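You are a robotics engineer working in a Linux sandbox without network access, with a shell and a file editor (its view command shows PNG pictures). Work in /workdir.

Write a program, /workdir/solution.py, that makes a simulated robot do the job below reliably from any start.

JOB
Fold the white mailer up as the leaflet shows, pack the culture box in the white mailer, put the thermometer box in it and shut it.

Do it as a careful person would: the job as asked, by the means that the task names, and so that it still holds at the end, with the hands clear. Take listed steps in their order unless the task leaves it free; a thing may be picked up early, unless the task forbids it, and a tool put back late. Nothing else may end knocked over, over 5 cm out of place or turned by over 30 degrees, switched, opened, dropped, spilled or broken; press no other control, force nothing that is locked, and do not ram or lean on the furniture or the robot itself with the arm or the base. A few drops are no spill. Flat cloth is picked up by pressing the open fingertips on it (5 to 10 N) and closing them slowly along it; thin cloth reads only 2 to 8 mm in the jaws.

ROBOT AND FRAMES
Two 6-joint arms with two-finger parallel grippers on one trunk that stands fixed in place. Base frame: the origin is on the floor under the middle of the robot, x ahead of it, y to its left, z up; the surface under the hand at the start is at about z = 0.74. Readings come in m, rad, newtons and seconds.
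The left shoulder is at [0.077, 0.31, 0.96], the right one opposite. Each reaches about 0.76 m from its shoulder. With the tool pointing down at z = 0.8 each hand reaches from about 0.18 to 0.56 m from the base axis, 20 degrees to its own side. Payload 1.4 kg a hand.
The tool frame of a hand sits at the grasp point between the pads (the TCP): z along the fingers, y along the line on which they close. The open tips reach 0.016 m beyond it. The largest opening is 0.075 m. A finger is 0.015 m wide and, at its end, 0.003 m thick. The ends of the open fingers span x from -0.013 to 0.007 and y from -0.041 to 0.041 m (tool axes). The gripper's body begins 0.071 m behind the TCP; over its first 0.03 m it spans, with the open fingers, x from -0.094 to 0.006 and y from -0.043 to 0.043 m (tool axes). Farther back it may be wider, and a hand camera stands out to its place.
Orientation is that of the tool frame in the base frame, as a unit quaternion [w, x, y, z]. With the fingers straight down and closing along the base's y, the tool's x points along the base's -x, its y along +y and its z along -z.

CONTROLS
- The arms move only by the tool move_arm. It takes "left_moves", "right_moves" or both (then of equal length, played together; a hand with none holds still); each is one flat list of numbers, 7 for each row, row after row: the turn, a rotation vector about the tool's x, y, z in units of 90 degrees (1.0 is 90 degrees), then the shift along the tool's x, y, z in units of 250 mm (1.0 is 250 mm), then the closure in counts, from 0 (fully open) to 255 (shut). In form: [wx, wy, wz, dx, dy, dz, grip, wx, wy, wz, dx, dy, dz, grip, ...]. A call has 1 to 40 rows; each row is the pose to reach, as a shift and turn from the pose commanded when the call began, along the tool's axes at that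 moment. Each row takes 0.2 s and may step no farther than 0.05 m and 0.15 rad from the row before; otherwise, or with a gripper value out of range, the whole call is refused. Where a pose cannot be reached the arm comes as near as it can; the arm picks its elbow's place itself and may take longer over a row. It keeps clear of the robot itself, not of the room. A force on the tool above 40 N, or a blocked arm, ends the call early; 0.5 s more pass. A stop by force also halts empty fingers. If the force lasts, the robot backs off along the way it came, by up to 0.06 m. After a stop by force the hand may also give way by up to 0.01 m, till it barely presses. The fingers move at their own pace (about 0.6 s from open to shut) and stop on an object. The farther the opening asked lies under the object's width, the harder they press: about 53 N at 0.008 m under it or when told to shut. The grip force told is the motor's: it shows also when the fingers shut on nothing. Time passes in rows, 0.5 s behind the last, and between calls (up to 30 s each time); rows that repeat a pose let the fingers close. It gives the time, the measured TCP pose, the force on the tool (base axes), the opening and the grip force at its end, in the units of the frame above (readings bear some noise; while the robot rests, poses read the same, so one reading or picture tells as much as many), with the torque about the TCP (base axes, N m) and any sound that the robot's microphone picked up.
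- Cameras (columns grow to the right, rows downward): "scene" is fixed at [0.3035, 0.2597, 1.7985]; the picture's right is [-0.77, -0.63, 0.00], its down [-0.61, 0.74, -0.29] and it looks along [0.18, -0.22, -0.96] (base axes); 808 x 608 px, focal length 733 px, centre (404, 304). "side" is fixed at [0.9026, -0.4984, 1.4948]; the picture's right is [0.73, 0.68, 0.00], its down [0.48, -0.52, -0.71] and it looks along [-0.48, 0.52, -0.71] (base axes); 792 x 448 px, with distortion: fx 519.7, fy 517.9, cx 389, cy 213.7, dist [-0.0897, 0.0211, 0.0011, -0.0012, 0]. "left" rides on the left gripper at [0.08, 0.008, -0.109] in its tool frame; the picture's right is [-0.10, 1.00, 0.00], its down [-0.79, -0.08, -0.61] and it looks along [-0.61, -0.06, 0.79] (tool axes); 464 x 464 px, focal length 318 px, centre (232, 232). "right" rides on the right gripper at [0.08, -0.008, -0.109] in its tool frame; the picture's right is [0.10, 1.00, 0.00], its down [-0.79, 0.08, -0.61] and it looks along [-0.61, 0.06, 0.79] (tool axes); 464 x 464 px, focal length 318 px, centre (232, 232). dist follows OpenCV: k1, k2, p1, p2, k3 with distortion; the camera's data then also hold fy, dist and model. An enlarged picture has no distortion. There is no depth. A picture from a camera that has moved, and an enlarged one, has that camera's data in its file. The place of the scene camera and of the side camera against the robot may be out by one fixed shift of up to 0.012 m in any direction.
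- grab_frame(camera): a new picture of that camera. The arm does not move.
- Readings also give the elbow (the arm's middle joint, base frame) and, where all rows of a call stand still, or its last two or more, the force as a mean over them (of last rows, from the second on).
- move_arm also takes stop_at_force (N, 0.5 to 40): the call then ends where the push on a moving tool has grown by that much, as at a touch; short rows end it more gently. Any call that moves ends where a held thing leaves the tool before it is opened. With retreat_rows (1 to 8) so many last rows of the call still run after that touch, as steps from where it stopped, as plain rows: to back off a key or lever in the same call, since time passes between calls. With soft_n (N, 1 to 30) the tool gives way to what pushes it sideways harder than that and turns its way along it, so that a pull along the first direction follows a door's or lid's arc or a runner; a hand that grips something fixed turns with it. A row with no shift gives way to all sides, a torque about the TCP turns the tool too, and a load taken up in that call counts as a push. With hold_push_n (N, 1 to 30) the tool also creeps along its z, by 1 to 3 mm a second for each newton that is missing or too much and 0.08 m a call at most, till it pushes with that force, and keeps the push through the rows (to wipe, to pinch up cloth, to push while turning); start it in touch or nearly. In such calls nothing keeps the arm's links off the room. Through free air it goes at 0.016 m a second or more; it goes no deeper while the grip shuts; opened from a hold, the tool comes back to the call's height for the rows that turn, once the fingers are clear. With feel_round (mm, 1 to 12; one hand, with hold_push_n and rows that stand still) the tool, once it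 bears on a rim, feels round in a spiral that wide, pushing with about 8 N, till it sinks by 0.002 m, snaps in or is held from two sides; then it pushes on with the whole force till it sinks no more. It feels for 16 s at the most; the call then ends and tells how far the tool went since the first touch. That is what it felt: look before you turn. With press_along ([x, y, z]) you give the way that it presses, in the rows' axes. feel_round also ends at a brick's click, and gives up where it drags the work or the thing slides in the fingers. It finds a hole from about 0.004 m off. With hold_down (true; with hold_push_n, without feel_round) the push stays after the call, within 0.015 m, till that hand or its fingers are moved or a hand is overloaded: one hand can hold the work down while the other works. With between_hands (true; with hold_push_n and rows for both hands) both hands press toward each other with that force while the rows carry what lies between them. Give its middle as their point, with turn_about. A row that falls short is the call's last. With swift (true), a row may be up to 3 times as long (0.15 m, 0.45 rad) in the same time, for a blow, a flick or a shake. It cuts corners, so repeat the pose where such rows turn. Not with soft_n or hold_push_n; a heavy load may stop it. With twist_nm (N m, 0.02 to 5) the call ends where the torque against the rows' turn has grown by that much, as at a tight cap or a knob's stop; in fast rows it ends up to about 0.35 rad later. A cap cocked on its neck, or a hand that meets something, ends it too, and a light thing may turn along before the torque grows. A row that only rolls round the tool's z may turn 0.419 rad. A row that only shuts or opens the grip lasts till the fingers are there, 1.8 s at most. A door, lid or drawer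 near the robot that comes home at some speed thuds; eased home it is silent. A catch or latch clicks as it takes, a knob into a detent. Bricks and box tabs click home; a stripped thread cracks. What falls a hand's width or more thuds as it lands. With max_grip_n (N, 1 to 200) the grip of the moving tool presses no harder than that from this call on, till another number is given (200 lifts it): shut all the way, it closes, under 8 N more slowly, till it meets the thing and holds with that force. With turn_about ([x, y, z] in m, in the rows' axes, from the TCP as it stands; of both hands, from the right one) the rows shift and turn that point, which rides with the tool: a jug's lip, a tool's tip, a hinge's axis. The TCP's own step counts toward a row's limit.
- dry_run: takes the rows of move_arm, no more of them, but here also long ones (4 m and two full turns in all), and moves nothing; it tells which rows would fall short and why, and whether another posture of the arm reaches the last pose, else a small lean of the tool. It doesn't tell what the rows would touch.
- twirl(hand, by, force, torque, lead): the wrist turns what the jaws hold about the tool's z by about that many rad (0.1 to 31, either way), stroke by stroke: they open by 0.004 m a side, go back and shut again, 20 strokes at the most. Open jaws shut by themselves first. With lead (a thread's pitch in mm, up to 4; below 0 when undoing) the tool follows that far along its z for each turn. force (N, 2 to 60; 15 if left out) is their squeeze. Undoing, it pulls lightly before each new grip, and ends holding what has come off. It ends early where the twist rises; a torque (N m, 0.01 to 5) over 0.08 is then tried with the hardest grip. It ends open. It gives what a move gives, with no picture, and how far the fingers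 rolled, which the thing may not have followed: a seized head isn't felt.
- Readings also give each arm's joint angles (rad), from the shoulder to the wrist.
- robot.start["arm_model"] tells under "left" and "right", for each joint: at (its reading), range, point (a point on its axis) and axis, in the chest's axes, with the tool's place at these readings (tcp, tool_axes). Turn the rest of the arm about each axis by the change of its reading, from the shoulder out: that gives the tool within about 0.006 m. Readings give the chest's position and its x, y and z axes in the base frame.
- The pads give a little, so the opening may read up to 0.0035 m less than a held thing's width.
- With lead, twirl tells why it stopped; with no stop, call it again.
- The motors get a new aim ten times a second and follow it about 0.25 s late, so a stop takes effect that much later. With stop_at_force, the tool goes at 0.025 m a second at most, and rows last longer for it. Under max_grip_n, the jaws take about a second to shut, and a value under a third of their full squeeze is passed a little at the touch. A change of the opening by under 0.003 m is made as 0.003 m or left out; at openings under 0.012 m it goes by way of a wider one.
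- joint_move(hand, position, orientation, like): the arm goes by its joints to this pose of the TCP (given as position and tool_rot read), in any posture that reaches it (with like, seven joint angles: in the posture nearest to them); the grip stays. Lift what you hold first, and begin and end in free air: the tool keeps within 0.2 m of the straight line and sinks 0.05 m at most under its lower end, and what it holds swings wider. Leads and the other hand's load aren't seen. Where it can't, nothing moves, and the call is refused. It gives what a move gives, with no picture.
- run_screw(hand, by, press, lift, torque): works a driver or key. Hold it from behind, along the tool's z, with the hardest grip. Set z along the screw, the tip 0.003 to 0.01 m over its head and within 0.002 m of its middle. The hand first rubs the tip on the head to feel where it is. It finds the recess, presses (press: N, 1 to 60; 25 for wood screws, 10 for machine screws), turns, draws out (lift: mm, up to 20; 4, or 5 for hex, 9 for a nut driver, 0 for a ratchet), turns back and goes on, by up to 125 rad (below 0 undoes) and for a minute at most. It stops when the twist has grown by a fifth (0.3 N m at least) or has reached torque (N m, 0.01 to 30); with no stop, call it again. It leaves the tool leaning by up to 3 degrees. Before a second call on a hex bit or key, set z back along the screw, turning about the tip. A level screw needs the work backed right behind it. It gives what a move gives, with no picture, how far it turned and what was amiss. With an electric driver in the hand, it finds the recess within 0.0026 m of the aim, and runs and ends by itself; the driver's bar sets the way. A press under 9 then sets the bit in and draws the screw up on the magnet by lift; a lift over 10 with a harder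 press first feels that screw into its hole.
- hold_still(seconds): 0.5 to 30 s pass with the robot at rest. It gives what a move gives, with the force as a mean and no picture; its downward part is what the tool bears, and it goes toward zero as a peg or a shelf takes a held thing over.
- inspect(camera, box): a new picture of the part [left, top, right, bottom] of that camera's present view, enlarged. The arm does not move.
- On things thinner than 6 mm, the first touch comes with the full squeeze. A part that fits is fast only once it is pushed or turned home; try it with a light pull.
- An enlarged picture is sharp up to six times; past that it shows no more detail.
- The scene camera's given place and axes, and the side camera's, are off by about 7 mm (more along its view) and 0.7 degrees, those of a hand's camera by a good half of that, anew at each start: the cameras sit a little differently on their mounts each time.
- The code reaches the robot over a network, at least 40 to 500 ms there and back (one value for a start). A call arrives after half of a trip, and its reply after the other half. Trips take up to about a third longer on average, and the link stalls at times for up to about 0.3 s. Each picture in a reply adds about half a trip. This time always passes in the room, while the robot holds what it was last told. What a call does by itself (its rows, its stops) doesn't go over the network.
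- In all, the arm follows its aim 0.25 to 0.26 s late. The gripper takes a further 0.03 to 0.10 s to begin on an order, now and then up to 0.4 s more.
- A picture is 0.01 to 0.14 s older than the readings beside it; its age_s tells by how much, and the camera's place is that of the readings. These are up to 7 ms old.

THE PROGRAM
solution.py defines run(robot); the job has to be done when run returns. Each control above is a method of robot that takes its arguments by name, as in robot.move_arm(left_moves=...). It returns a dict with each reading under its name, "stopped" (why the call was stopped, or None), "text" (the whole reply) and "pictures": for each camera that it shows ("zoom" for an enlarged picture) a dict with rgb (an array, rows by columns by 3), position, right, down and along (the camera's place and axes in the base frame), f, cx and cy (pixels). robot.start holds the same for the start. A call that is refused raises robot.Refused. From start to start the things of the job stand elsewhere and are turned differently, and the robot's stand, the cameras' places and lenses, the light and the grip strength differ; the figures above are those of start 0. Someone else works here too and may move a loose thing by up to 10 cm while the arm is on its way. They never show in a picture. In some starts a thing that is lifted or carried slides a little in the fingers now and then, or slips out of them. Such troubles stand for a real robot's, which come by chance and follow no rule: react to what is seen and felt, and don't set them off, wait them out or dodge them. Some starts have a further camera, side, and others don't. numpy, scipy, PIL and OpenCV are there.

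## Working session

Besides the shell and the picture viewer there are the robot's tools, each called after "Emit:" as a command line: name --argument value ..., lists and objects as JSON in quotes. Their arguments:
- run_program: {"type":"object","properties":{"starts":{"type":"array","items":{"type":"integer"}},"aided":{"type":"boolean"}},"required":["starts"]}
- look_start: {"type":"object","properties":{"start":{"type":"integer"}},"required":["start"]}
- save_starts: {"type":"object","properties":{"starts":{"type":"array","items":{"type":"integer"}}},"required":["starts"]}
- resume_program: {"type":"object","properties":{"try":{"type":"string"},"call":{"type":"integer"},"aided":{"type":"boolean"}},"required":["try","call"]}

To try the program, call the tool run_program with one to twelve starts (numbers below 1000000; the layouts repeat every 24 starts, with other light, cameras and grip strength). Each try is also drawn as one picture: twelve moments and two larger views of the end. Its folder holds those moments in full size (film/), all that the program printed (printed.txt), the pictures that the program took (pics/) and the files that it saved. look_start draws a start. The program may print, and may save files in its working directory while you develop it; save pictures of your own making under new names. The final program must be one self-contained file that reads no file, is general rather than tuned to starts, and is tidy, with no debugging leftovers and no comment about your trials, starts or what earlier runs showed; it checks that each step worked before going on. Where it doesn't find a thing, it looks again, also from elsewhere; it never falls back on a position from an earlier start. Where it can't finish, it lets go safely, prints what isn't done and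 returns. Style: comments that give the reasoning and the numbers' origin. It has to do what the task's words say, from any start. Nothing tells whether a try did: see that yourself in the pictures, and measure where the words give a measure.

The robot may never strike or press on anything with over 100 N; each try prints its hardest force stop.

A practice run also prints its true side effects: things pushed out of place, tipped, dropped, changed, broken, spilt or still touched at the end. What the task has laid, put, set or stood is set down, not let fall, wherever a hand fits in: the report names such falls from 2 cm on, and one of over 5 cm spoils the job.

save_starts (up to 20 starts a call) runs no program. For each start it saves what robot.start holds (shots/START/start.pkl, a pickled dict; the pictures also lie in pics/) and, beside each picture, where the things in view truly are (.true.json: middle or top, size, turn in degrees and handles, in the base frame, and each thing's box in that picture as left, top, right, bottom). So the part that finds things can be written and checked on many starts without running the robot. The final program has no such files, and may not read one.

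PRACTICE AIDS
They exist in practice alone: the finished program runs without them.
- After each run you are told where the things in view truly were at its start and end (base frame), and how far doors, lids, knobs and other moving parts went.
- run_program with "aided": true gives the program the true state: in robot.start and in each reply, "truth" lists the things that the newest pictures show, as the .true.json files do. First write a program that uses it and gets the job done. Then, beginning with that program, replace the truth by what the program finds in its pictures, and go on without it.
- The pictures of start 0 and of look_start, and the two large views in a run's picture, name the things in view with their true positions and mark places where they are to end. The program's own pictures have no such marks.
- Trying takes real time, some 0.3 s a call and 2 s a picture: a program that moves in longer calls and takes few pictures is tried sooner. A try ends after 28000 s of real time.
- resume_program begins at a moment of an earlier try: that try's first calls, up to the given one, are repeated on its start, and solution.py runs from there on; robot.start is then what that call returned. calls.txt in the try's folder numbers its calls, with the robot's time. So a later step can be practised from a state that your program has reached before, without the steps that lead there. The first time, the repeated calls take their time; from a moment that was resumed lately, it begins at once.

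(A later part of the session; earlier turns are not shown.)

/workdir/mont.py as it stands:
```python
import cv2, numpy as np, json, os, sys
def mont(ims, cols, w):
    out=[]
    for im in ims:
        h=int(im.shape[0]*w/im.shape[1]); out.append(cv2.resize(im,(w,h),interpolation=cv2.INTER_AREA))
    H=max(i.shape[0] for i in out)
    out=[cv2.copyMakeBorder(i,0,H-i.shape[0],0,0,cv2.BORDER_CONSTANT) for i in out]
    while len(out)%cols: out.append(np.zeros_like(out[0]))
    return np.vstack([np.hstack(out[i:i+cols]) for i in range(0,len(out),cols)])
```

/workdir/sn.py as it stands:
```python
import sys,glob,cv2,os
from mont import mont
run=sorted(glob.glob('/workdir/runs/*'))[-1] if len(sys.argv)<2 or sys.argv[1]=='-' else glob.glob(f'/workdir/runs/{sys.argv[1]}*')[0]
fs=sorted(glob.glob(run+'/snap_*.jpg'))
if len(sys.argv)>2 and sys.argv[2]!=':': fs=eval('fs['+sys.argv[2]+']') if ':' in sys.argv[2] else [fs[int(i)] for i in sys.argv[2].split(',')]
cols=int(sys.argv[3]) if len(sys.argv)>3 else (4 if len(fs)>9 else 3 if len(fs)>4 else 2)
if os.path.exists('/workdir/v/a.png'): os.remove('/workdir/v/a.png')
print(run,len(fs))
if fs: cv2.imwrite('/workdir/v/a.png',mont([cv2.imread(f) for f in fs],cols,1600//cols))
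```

Emit:
resume_program --try "runs/009_start12" --call 45 --aided true

```text
start 12: the program ran to its end; ended at 177 s after 42 calls; force stops 0; side effects: kit box is still touched; picture: runs/012_start12/film.png
truly, at the start (base frame, m): white mailer middle [0.395, 0.006, 0.741], turned -90.0 degrees; culture box middle [0.415, 0.313, 0.749], turned 2.0 degrees; white mailer inside top [0.399, 0.006, 0.743], turned -90.0 degrees; thermometer box middle [0.505, -0.293, 0.749], turned -89.0 degrees; white mailer right front ear middle [0.304, -0.122, 0.741], turned to -0.0 degrees (shut 90.0, open 0.0); white mailer left inner wall middle [0.395, 0.21, 0.741], turned to 0.0 degrees (shut 90.0, open 0.0); white mailer left wall top middle [0.395, 0.175, 0.741], turned to 0.0 degrees (shut 90.0, open 0.0); white mailer left outer wall middle [0.395, 0.141, 0.741], turned to 0.0 degrees (shut 90.0, open 0.0); white mailer right outer wall middle [0.396, -0.129, 0.741], turned to 0.0 degrees (shut 90.0, open 0.0); white mailer left front ear middle [0.303, 0.133, 0.741], turned to -0.0 degrees (shut 90.0, open 0.0); white mailer right wall top middle [0.396, -0.164, 0.741], turned to 0.0 degrees (shut 90.0, open 0.0); white mailer front wall middle [0.303, 0.005, 0.741], turned to 0.0 degrees (shut 90.0, open 0.0); white mailer right inner wall middle [0.396, -0.199, 0.741], turned to 0.0 degrees (shut 90.0, open 0.0); white mailer left back ear middle [0.487, 0.133, 0.741], turned to 0.0 degrees (shut 90.0, open 0.0); white mailer right back ear middle [0.487, -0.121, 0.741], turned to 0.0 degrees (shut 90.0, open 0.0); white mailer back wall middle [0.488, 0.006, 0.741], turned to -0.0 degrees (shut 90.0, open 0.0)
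truly, at the end (base frame, m): white mailer middle [0.401, 0.0, 0.741], turned -88.0 degrees; culture box middle [0.415, 0.313, 0.749], turned 2.0 degrees; white mailer inside top [0.405, 0.0, 0.743], turned -88.0 degrees; thermometer box middle [0.505, -0.293, 0.749], turned -89.0 degrees; white mailer left outer wall middle [0.397, 0.135, 0.742], turned to 0.0 degrees (shut 90.0, open 0.0); white mailer right front ear middle [0.312, -0.129, 0.742], turned to 0.0 degrees (shut 90.0, open 0.0); white mailer front wall middle [0.308, -0.002, 0.742], turned to 1.3 degrees (shut 90.0, open 0.0); white mailer left wall top middle [0.396, 0.17, 0.742], turned to -0.0 degrees (shut 90.0, open 0.0); white mailer left front ear middle [0.306, 0.125, 0.742], turned to 0.0 degrees (shut 90.0, open 0.0); white mailer right outer wall middle [0.404, -0.135, 0.742], turned to 0.0 degrees (shut 90.0, open 0.0); white mailer left back ear middle [0.489, 0.13, 0.742], turned to 0.0 degrees (shut 90.0, open 0.0); white mailer back wall middle [0.494, 0.003, 0.741], turned to -0.0 degrees (shut 90.0, open 0.0); white mailer right wall top middle [0.405, -0.169, 0.742], turned to -0.0 degrees (shut 90.0, open 0.0); white mailer left inner wall middle [0.395, 0.204, 0.742], turned to -0.0 degrees (shut 90.0, open 0.0); white mailer right inner wall middle [0.406, -0.204, 0.742], turned to -0.0 degrees (shut 90.0, open 0.0); white mailer right back ear middle [0.496, -0.125, 0.742], turned to 0.0 degrees (shut 90.0, open 0.0)
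truly, parts that move: white mailer right front ear turns from 90 (shut) to 0 (open) degrees: -0 at the start, -0 to -0 on the way, 0 at the end; white mailer left inner wall turns from 90 (shut) to 0 (open) degrees: 0 at the start, 0 to 0 on the way, -0 at the end; white mailer left wall top turns from 90 (shut) to 0 (open) degrees: 0 at the start, 0 to 0 on the way, -0 at the end; white mailer left outer wall turns from 90 (shut) to 0 (open) degrees: 0 at the start, 0 to 0 on the way, 0 at the end; white mailer right outer wall turns from 90 (shut) to 0 (open) degrees: 0 at the start, 0 to 0 on the way, 0 at the end; white mailer left front ear turns from 90 (shut) to 0 (open) degrees: -0 at the start, -0 to -0 on the way, 0 at the end; white mailer right wall top turns from 90 (shut) to 0 (open) degrees: 0 at the start, 0 to 0 on the way, -0 at the end; white mailer front wall turns from 90 (shut) to 0 (open) degrees: 0 at the start, 0 to 1.3 on the way, 1.3 at the end
hold left [-60.   -0.3   5.2] [-3.1  4.9 14. ]
down right [  70.9 -132.9   -2.3] [-0.5 -0.4  1.4]
pushed right [  71.4 -119.5   -1.3] [-2.9 -0.7  1.6]
th=10 right [  69.5 -111.    11.4] [-0.6 -0.2 -2.5]
th 10 | ([0.4, 0.002, 0.741], -89.0, 0) fw=1
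th=20 right [  68.6 -108.7   18.1] [-0.2  0.8 -1.1]
th 20 | ([0.4, 0.002, 0.741], -89.0, 0) fw=1
th=30 right [  69.9 -105.6   25.9] [-1.1  0.4 -2.2]
th 30 | ([0.4, 0.002, 0.741], -89.0, 0) fw=1
th=45 right [ 69.4 -99.   35.8] [-0.5  0.1 -2.2]
th 45 | ([0.4, 0.002, 0.741], -89.0, 0) fw=1
off | ([0.4, 0.002, 0.741], -89.0, 0) fw=1
in right [ 70.3 -91.2  29.4] [-2.8 -2.   0.5]
60 | ([0.4, 0.001, 0.741], -89.0, 0) fw=1
off | ([0.4, 0.001, 0.741], -89.0, 0) fw=1
th=90 right [ 68.7 -63.5  47. ] [-1.8 -1.2  0.3]
th 90 | ([0.4, 0.001, 0.741], -89.0, 0) fw=1
off | ([0.4, 0.001, 0.741], -88.0, 0) fw=1
th=105 right [ 69.8 -52.2  45.2] [-2.6 -1.7  0. ]
th 105 | ([0.4, 0.001, 0.741], -88.0, 0) fw=1
off | ([0.4, 0.001, 0.741], -88.0, 0) fw=1
th=120 right [ 69.6 -41.3  41.6] [-2.4 -2.1  0.6]
th 120 | ([0.401, 0.001, 0.741], -88.0, 0) fw=1
off | ([0.401, 0.001, 0.741], -88.0, 0) fw=1
20 s later | ([0.401, 0.001, 0.741], -89.0, 0) fw=1
th=135 right [ 68.6 -30.1  33.5] [-2.6 -0.5  0.2]
th 135 | ([0.401, 0.001, 0.741], -89.0, 0) fw=1
off | ([0.401, 0.001, 0.741], -88.0, 0) fw=1
th=150 right [ 68.1 -22.3  25.4] [-2.  -2.3  1. ]
th 150 | ([0.401, 0.0, 0.741], -88.0, 0) fw=1
off | ([0.401, 0.0, 0.741], -88.0, 0) fw=1
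```

```bash
cd /workdir; python3 sn.py - : 6
```

```text
/workdir/runs/012_start12 17
```

View /workdir/v/a.png

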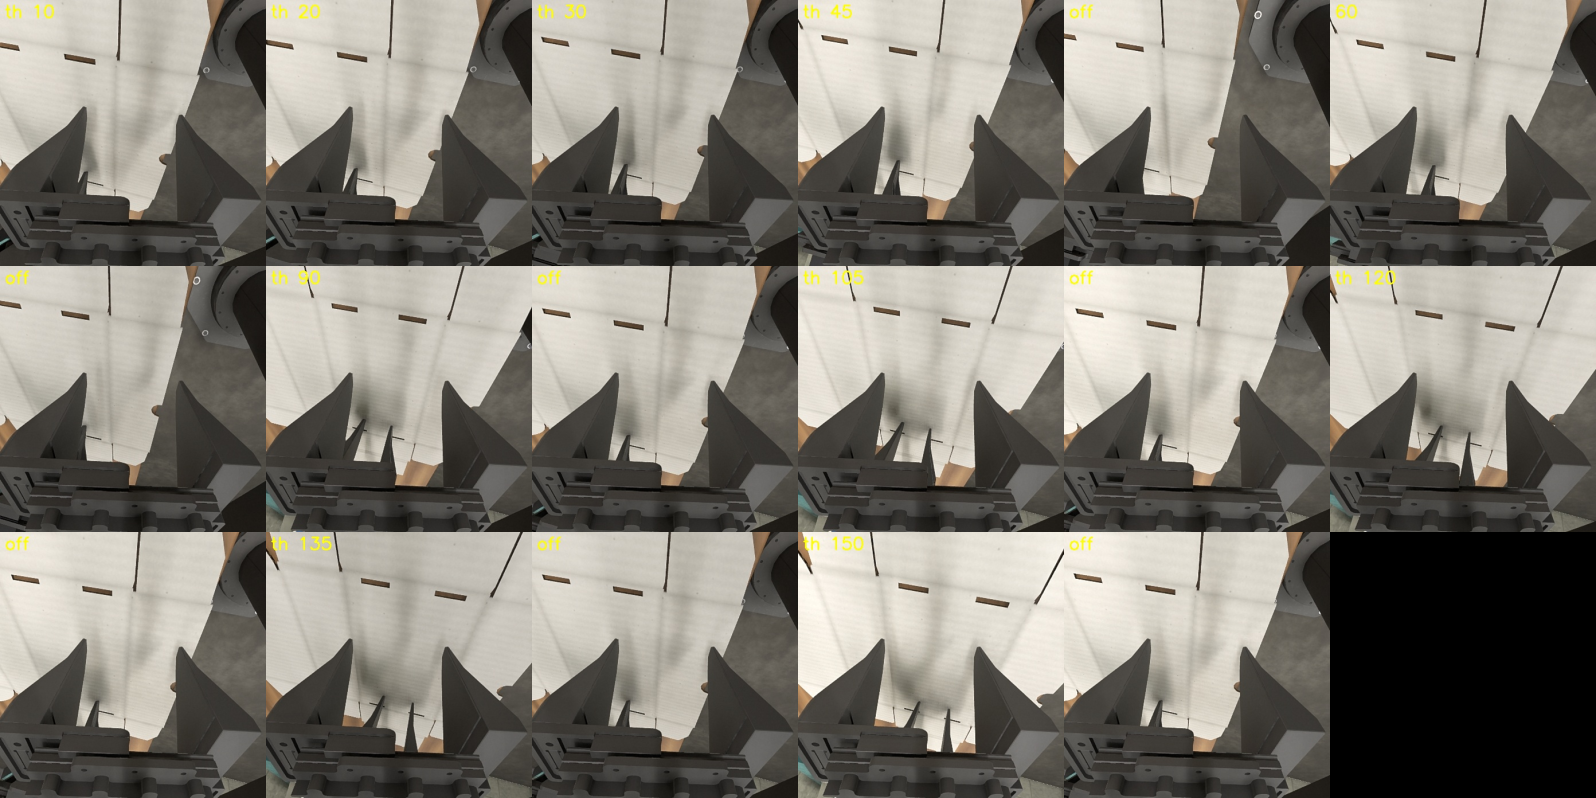

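```bash
cd /workdir && ls -la . src runs && wc -l src/*.py
```

```text
.:
total 56
drwxr-xr-x  8 agent agent 4096 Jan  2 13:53 .
drwxr-xr-x 22 root  root  4096 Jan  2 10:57 ..
-rw-r--r--  1 agent agent 1287 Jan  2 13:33 geo0.py
-rw-r--r--  1 agent agent 1268 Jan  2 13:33 geo1.py
-rw-r--r--  1 agent agent  456 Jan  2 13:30 mont.py
drwxr-xr-x  2 agent agent 4096 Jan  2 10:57 pics
drwxr-xr-x 12 agent agent 4096 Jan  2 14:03 runs
drwxr-xr-x 26 agent agent 4096 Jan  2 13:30 shots
-rw-r--r--  1 agent agent  631 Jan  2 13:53 sn.py
-rw-r--r--  1 agent agent 2110 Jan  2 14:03 solution.py
drwxr-xr-x  3 agent agent 4096 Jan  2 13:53 src
drwxr-xr-x  3 agent agent 4096 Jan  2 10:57 start0
drwxr-xr-x  2 agent agent 4096 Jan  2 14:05 v

runs:
total 48
drwxr-xr-x 12 agent agent 4096 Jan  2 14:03 .
drwxr-xr-x  8 agent agent 4096 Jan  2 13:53 ..
drwxr-xr-x  4 agent agent 4096 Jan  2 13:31 003_start0
drwxr-xr-x  4 agent agent 4096 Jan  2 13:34 004_start0
drwxr-xr-x  4 agent agent 4096 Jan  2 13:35 005_start0
drwxr-xr-x  4 agent agent 4096 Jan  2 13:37 006_start0
drwxr-xr-x  4 agent agent 4096 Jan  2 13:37 007_start0
drwxr-xr-x  4 agent agent 4096 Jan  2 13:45 008_start0
drwxr-xr-x  4 agent agent 4096 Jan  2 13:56 009_start12
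drwxr-xr-x  4 agent agent 4096 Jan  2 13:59 010_start12
drwxr-xr-x  4 agent agent 4096 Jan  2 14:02 011_start12
drwxr-xr-x  4 agent agent 4096 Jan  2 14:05 012_start12

src:
total 108
drwxr-xr-x 3 agent agent  4096 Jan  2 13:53 .
drwxr-xr-x 8 agent agent  4096 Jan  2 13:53 ..
drwxr-xr-x 2 agent agent  4096 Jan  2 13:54 __pycache__
-rw-r--r-- 1 agent agent  4256 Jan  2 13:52 a_base.py
-rw-r--r-- 1 agent agent  5839 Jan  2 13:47 b_model.py
-rw-r--r-- 1 agent agent 10011 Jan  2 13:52 c_see.py
-rw-r--r-- 1 agent agent  9966 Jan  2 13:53 d_rig.py
-rw-r--r-- 1 agent agent  2570 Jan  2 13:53 dev.py
-rw-r--r-- 1 agent agent  2135 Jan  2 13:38 dev0.py
-rw-r--r-- 1 agent agent  5293 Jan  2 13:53 e_survey.py
-rw-r--r-- 1 agent agent   751 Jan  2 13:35 kin0.py
-rw-r--r-- 1 agent agent   663 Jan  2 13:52 t_blank.py
-rw-r--r-- 1 agent agent  1176 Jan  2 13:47 t_cal.py
-rw-r--r-- 1 agent agent  1661 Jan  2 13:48 t_cal2.py
-rw-r--r-- 1 agent agent  3457 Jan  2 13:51 t_fing.py
-rw-r--r-- 1 agent agent   536 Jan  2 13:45 t_fr.py
-rw-r--r-- 1 agent agent  1122 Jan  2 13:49 t_fr2.py
-rw-r--r-- 1 agent agent   902 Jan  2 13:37 t_grip.py
-rw-r--r-- 1 agent agent   676 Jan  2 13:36 t_kin.py
-rw-r--r-- 1 agent agent   286 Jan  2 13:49 t_util.py
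  137 src/a_base.py
  126 src/b_model.py
  212 src/c_see.py
  207 src/d_rig.py
   41 src/dev.py
   41 src/dev0.py
  117 src/e_survey.py
   13 src/kin0.py
   10 src/t_blank.py
   22 src/t_cal.py
   32 src/t_cal2.py
   57 src/t_fing.py
    9 src/t_fr.py
   17 src/t_fr2.py
   18 src/t_grip.py
   12 src/t_kin.py
    5 src/t_util.py
 1076 total
```

```bash
cd /workdir && cat src/a_base.py src/b_model.py
```

```text
import copy

import cv2
import numpy as np
from scipy.optimize import least_squares
from scipy.spatial.transform import Rotation

HANDS = ("left", "right")
SIDE = {"left": 1.0, "right": -1.0}
EX, EY, EZ = np.eye(3)
TABLE = 0.74


def unit(v):
    v = np.asarray(v, float)
    return v / np.linalg.norm(v)


def turn(axis, angle):
    """Rotation matrix about a unit axis."""
    x, y, z = axis
    k = np.array([[0, -z, y], [z, 0, -x], [-y, x, 0]], float)
    return np.eye(3) + np.sin(angle) * k + (1 - np.cos(angle)) * (k @ k)


def rotmat(v):
    a = np.linalg.norm(v)
    return turn(np.asarray(v) / a, a) if a > 1e-12 else np.eye(3)


def rotvec(r):
    return Rotation.from_matrix(r).as_rotvec()


def pose(r=None, p=None):
    t = np.eye(4)
    if r is not None:
        t[:3, :3] = r
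    if p is not None:
        t[:3, 3] = p
    return t


def inv(t):
    return pose(t[:3, :3].T, -t[:3, :3].T @ t[:3, 3])


def apply(t, p):
    return np.asarray(p, float) @ t[:3, :3].T + t[:3, 3]


def twist(v):
    """Pose from six numbers: a rotation vector and a shift."""
    return pose(rotmat(v[:3]), v[3:6])


def about(point, axis, angle):
    r = turn(axis, angle)
    return pose(r, np.asarray(point, float) - r @ point)


def frame(z, x):
    """Tool axes with the fingers along z and the camera's side towards x."""
    z = unit(z)
    x = unit(np.asarray(x, float) - z * np.dot(x, z))
    return np.stack([x, np.cross(z, x), z], 1)


def blend(a, b, s):
    r = a[:3, :3] @ rotmat(s * rotvec(a[:3, :3].T @ b[:3, :3]))
    return pose(r, a[:3, 3] + s * (b[:3, 3] - a[:3, 3]))


def apart(a, b):
    """Distance and angle between two poses."""
    c = (np.trace(a[:3, :3].T @ b[:3, :3]) - 1) / 2
    return np.linalg.norm(a[:3, 3] - b[:3, 3]), np.arccos(np.clip(c, -1, 1))


def wrap(a):
    return (a + np.pi) % (2 * np.pi) - np.pi


# ---------------------------------------------------------------- the arms
# The links are those of robot.start["arm_model"], turned to the joint angles
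# Q_REF: upper arm upright, forearm level, fingers straight down.
Q_REF = np.array([0, 0, np.pi / 2, np.pi / 2, np.pi / 2, 0])
Q_MIN = np.array([-2.583, -1.536, 0.035, -1.536, 0.035, -2.059])
Q_MAX = np.array([3.019, 2.059, 3.054, 1.536, 3.107, 2.059])
R_DOWN = np.diag([-1.0, 1.0, -1.0])
WRIST_IN_TOOL = np.array([-0.044, 0.0, -0.1663])
UPPER, FORE, FORE_BEND = 0.264, np.hypot(0.245, 0.06), np.arctan2(0.06, 0.245)


def joint_lines(hand):
    s = SIDE[hand]
    points = np.array([[0.06, 0.3 * s, 0.96], [0.08, 0.3 * s, 0.96], [0.08, 0.3 * s, 1.224],
                       [0.325, 0.3 * s, 1.284], [0.325, 0.3 * s, 1.21], [0.325, 0.3 * s, 1.21]])
    axes = np.array([-s * EZ, EY, EY, EY, s * EX, s * EZ])
    return points, axes


LINES = {hand: joint_lines(hand) for hand in HANDS}


def forward(hand, q):
    """Tool pose, and the joints' points and axes, at the joint angles q."""
    points, axes = LINES[hand]
    r, p = np.eye(3), np.zeros(3)
    pts, axs = np.zeros((6, 3)), np.zeros((6, 3))
    for i in range(6):
        pts[i], axs[i] = r @ points[i] + p, r @ axes[i]
        r = r @ turn(axes[i], q[i] - Q_REF[i])
        p = pts[i] - r @ points[i]
    r = r @ R_DOWN
    return pose(r, pts[5] - r @ WRIST_IN_TOOL), pts, axs


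def inverse(hand, t):
    """Joint angles (elbow up) for a tool pose, and the least margin to a limit in rad."""
    s = SIDE[hand]
    w = apply(t, WRIST_IN_TOOL) - LINES[hand][0][0]
    yaw = np.arctan2(w[1], w[0])
    m = turn(EZ, -yaw) @ t[:3, :3] @ R_DOWN
    pitch = np.arctan2(m[0, 2], m[2, 2])
    lean = -np.arcsin(np.clip(m[1, 2], -1, 1))
    roll = np.arctan2(m[1, 0], m[1, 1])
    x = np.hypot(w[0], w[1]) - 0.02 + 0.074 * np.sin(pitch)
    z = w[2] + 0.074 * np.cos(pitch)
    d = np.hypot(x, z)
    spare = UPPER + FORE - d
    d = np.clip(d, 0.02, UPPER + FORE - 1e-6)
    q2 = np.arctan2(x, z) - np.arccos((UPPER ** 2 + d * d - FORE ** 2) / (2 * UPPER * d))
    q3 = np.pi - np.arccos((UPPER ** 2 + FORE ** 2 - d * d) / (2 * UPPER * FORE)) + FORE_BEND
    q = np.array([-s * yaw, q2, q3, pitch - q2 - q3 + np.pi, s * lean + np.pi / 2, s * roll])
    # A stretched elbow counts as a limit too: 0.01 m of spare reach is worth 0.1 rad.
    return q, min((q - Q_MIN).min(), (Q_MAX - q).min(), 10 * spare)
from a_base import *


# -------------------------------------------------------------- the mailer
# Mailer frame: origin in the middle of the floor panel's underside, x along the
# floor, y towards the lid. The outline (mm) was traced from a rectified picture
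# of the blank. Each panel is a stiff plate; its crease lies at half thickness.
BOARD = 0.003
FRONT_Y, SIDE_X, WALL = 0.0615, 0.1033, 0.063


def both_halves(half):
    """A polygon that is symmetric about x = 0, from its half at x > 0."""
    return half + [(-x, y) for x, y in reversed(half)]


def make_panels():
    """name: (parent, point on the crease, crease axis, outline), all in the flat blank."""
    notch = [(11.1, -124.7), (9.8, -119.4), (5.9, -115.4), (1.5, -114.0)]
    table = {
        "floor": (None, (0, 0), EX, both_halves([(103.3, -61.5), (103.3, 61.5)])),
        "front": ("floor", (0, -61.5), -EX, both_halves(notch[::-1] + [(101, -124.7), (101, -61.5)])),
        "back": ("floor", (0, 61.5), EX, both_halves([(101, 61.5), (101, 125.5)])),
        "lid": ("back", (0, 124.5), EX, both_halves([(93, 124.5), (93, 245.5)])),
        "tuck": ("lid", (0, 244.1), EX, both_halves(
            [(87.6, 244.1), (87.7, 280), (86, 288.4), (81.3, 295.3), (74.2, 300.1), (66, 302)])),
    }
    ear = [(100, 65.1), (154, 65.1), (157.9, 69), (157.9, 106.8), (133, 120.6), (100, 122.6)]
    tab = [(234.9, 20.3), (238, 22.5), (238, 42.3), (234.9, 44.6), (234.9, 55.9), (173, 58.7)]
    wing = [(92.2, 128.2), (101.5, 129.3), (110.3, 133.4), (119.3, 140.3), (128.9, 150.7),
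            (146.6, 178.5), (146.5, 219), (92.2, 238.6)]
    outer = [(103.3, 61.5), (109.7, 63.2), (167.5, 63.2)]
    for s in (1, -1):
        for name, parent, x, outline in [
                ("outer", "floor", 103.3, outer + [(x, -y) for x, y in outer[::-1]]),
                ("top", ("outer", s), 166.3, [(166.3, 58.7), (173, 58.7), (173, -58.7), (166.3, -58.7)]),
                ("inner", ("top", s), 173.0, tab + [(x, -y) for x, y in tab[::-1]]),
                ("front ear", "front", 100.0, [(x, -y) for x, y in ear]),
                ("back ear", "back", 100.0, ear),
                ("wing", "lid", 92.2, wing)]:
            table[name, s] = (parent, (s * x, 0), -s * EY, [(s * x, y) for x, y in outline])
    panels = {}
    for name, (parent, point, axis, outline) in table.items():
        outline = np.array(outline, float) / 1000
        after = np.roll(outline, -1, 0)
        if np.sum(outline[:, 0] * after[:, 1] - outline[:, 1] * after[:, 0]) < 0:
            outline = outline[::-1]
        panels[name] = (parent, np.array([point[0] / 1000, point[1] / 1000, BOARD / 2]), axis, outline)
    return panels


PANELS = make_panels()
CREASES = [name for name in PANELS if name != "floor"]
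SLOTS = [np.array([(x - 2.3, y + 13), (x + 2.3, y + 13), (x + 2.3, y - 13), (x - 2.3, y - 13)]) / 1000
         for x in (-97.2, 97.2) for y in (-32.5, 32.5)]


def panel_poses(base, angles):
    """For each panel, the pose that takes points of the flat blank to their places."""
    poses = {"floor": base}
    for name in CREASES:
        parent, point, axis, _ = PANELS[name]
        a = angles.get(name, 0.0)
        poses[name] = poses[parent] @ about(point, axis, a) if a else poses[parent]
    return poses


def inside(outline, pts):
    """Which of the points (..., 2) lie inside a polygon."""
    x, y = pts[..., 0], pts[..., 1]
    result = np.zeros(x.shape, bool)
    for (x0, y0), (x1, y1) in zip(outline, np.roll(outline, -1, 0)):
        if y0 != y1:
            result ^= ((y0 > y) != (y1 > y)) & (x < x0 + (y - y0) * (x1 - x0) / (y1 - y0))
    return result


def along_outline(outline, step):
    """Evenly spread points on a polygon, with the outward normals."""
    pts, normals = [], []
    for a, b in zip(outline, np.roll(outline, -1, 0)):
        length = np.linalg.norm(b - a)
        if length < 0.004:
            continue
        n = max(1, int(round(length / step)))
        pts += [a + (b - a) * (i + 0.5) / n for i in range(n)]
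        normals += [np.array([b[1] - a[1], a[0] - b[0]]) / length] * n
    return np.array(pts), np.array(normals)


def blank_outline(step):
    """Points and outward normals on the rim of the flat blank's upper face, slots included."""
    found = [along_outline(p[3], step) for p in PANELS.values()] + [along_outline(s, step) for s in SLOTS]
    pts, normals = (np.concatenate(c) for c in zip(*found))
    free = np.ones(len(pts), bool)
    for p in PANELS.values():
        free &= ~inside(p[3], pts + 0.0035 * normals)
    for s in SLOTS:
        free |= inside(s, pts + 0.0035 * normals)
    pts, normals = pts[free], normals[free]
    return np.c_[pts, np.full(len(pts), BOARD)], np.c_[normals, np.zeros(len(pts))]


# --------------------------------------------------------------- the hands
TIP_Z = 0.016


def box_corners(xs, ys, zs):
    return np.array([(x, y, z) for x in xs for y in ys for z in zs], float)


def hand_parts(opening):
    """Convex pieces of a hand (tool frame), measured in pictures of it from three sides."""
    h = 500 * opening
    parts = []
    for s in (1, -1):
        # A finger is a wedge: (x from, x to, z, thickness) in mm.
        cuts = [(-6, 6.5, 16, 3), (-26, 6.5, -7, 7.5), (-66, 7, -42, 18), (-97, 7, -64, 24), (-97, 7, -73, 24)]
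        for pair in zip(cuts, cuts[1:]):
            parts.append(np.concatenate([box_corners((a, b), (s * h, s * (h + t)), (z,)) for a, b, z, t in pair]))
    parts.append(box_corners((-98, 8), (-max(49, h + 24), max(49, h + 24)), (-96, -71)))
    parts.append(box_corners((-92, -12), (-32, 32), (-150, -96)))
    parts.append(box_corners((-78, -10), (-38, 38), (-215, -150)))
    parts.append(box_corners((-14, 80), (-14, 14), (-128, -114)))
    parts.append(box_corners((72, 108), (-22, 22), (-140, -104)))
    return [p / 1000 for p in parts]
```

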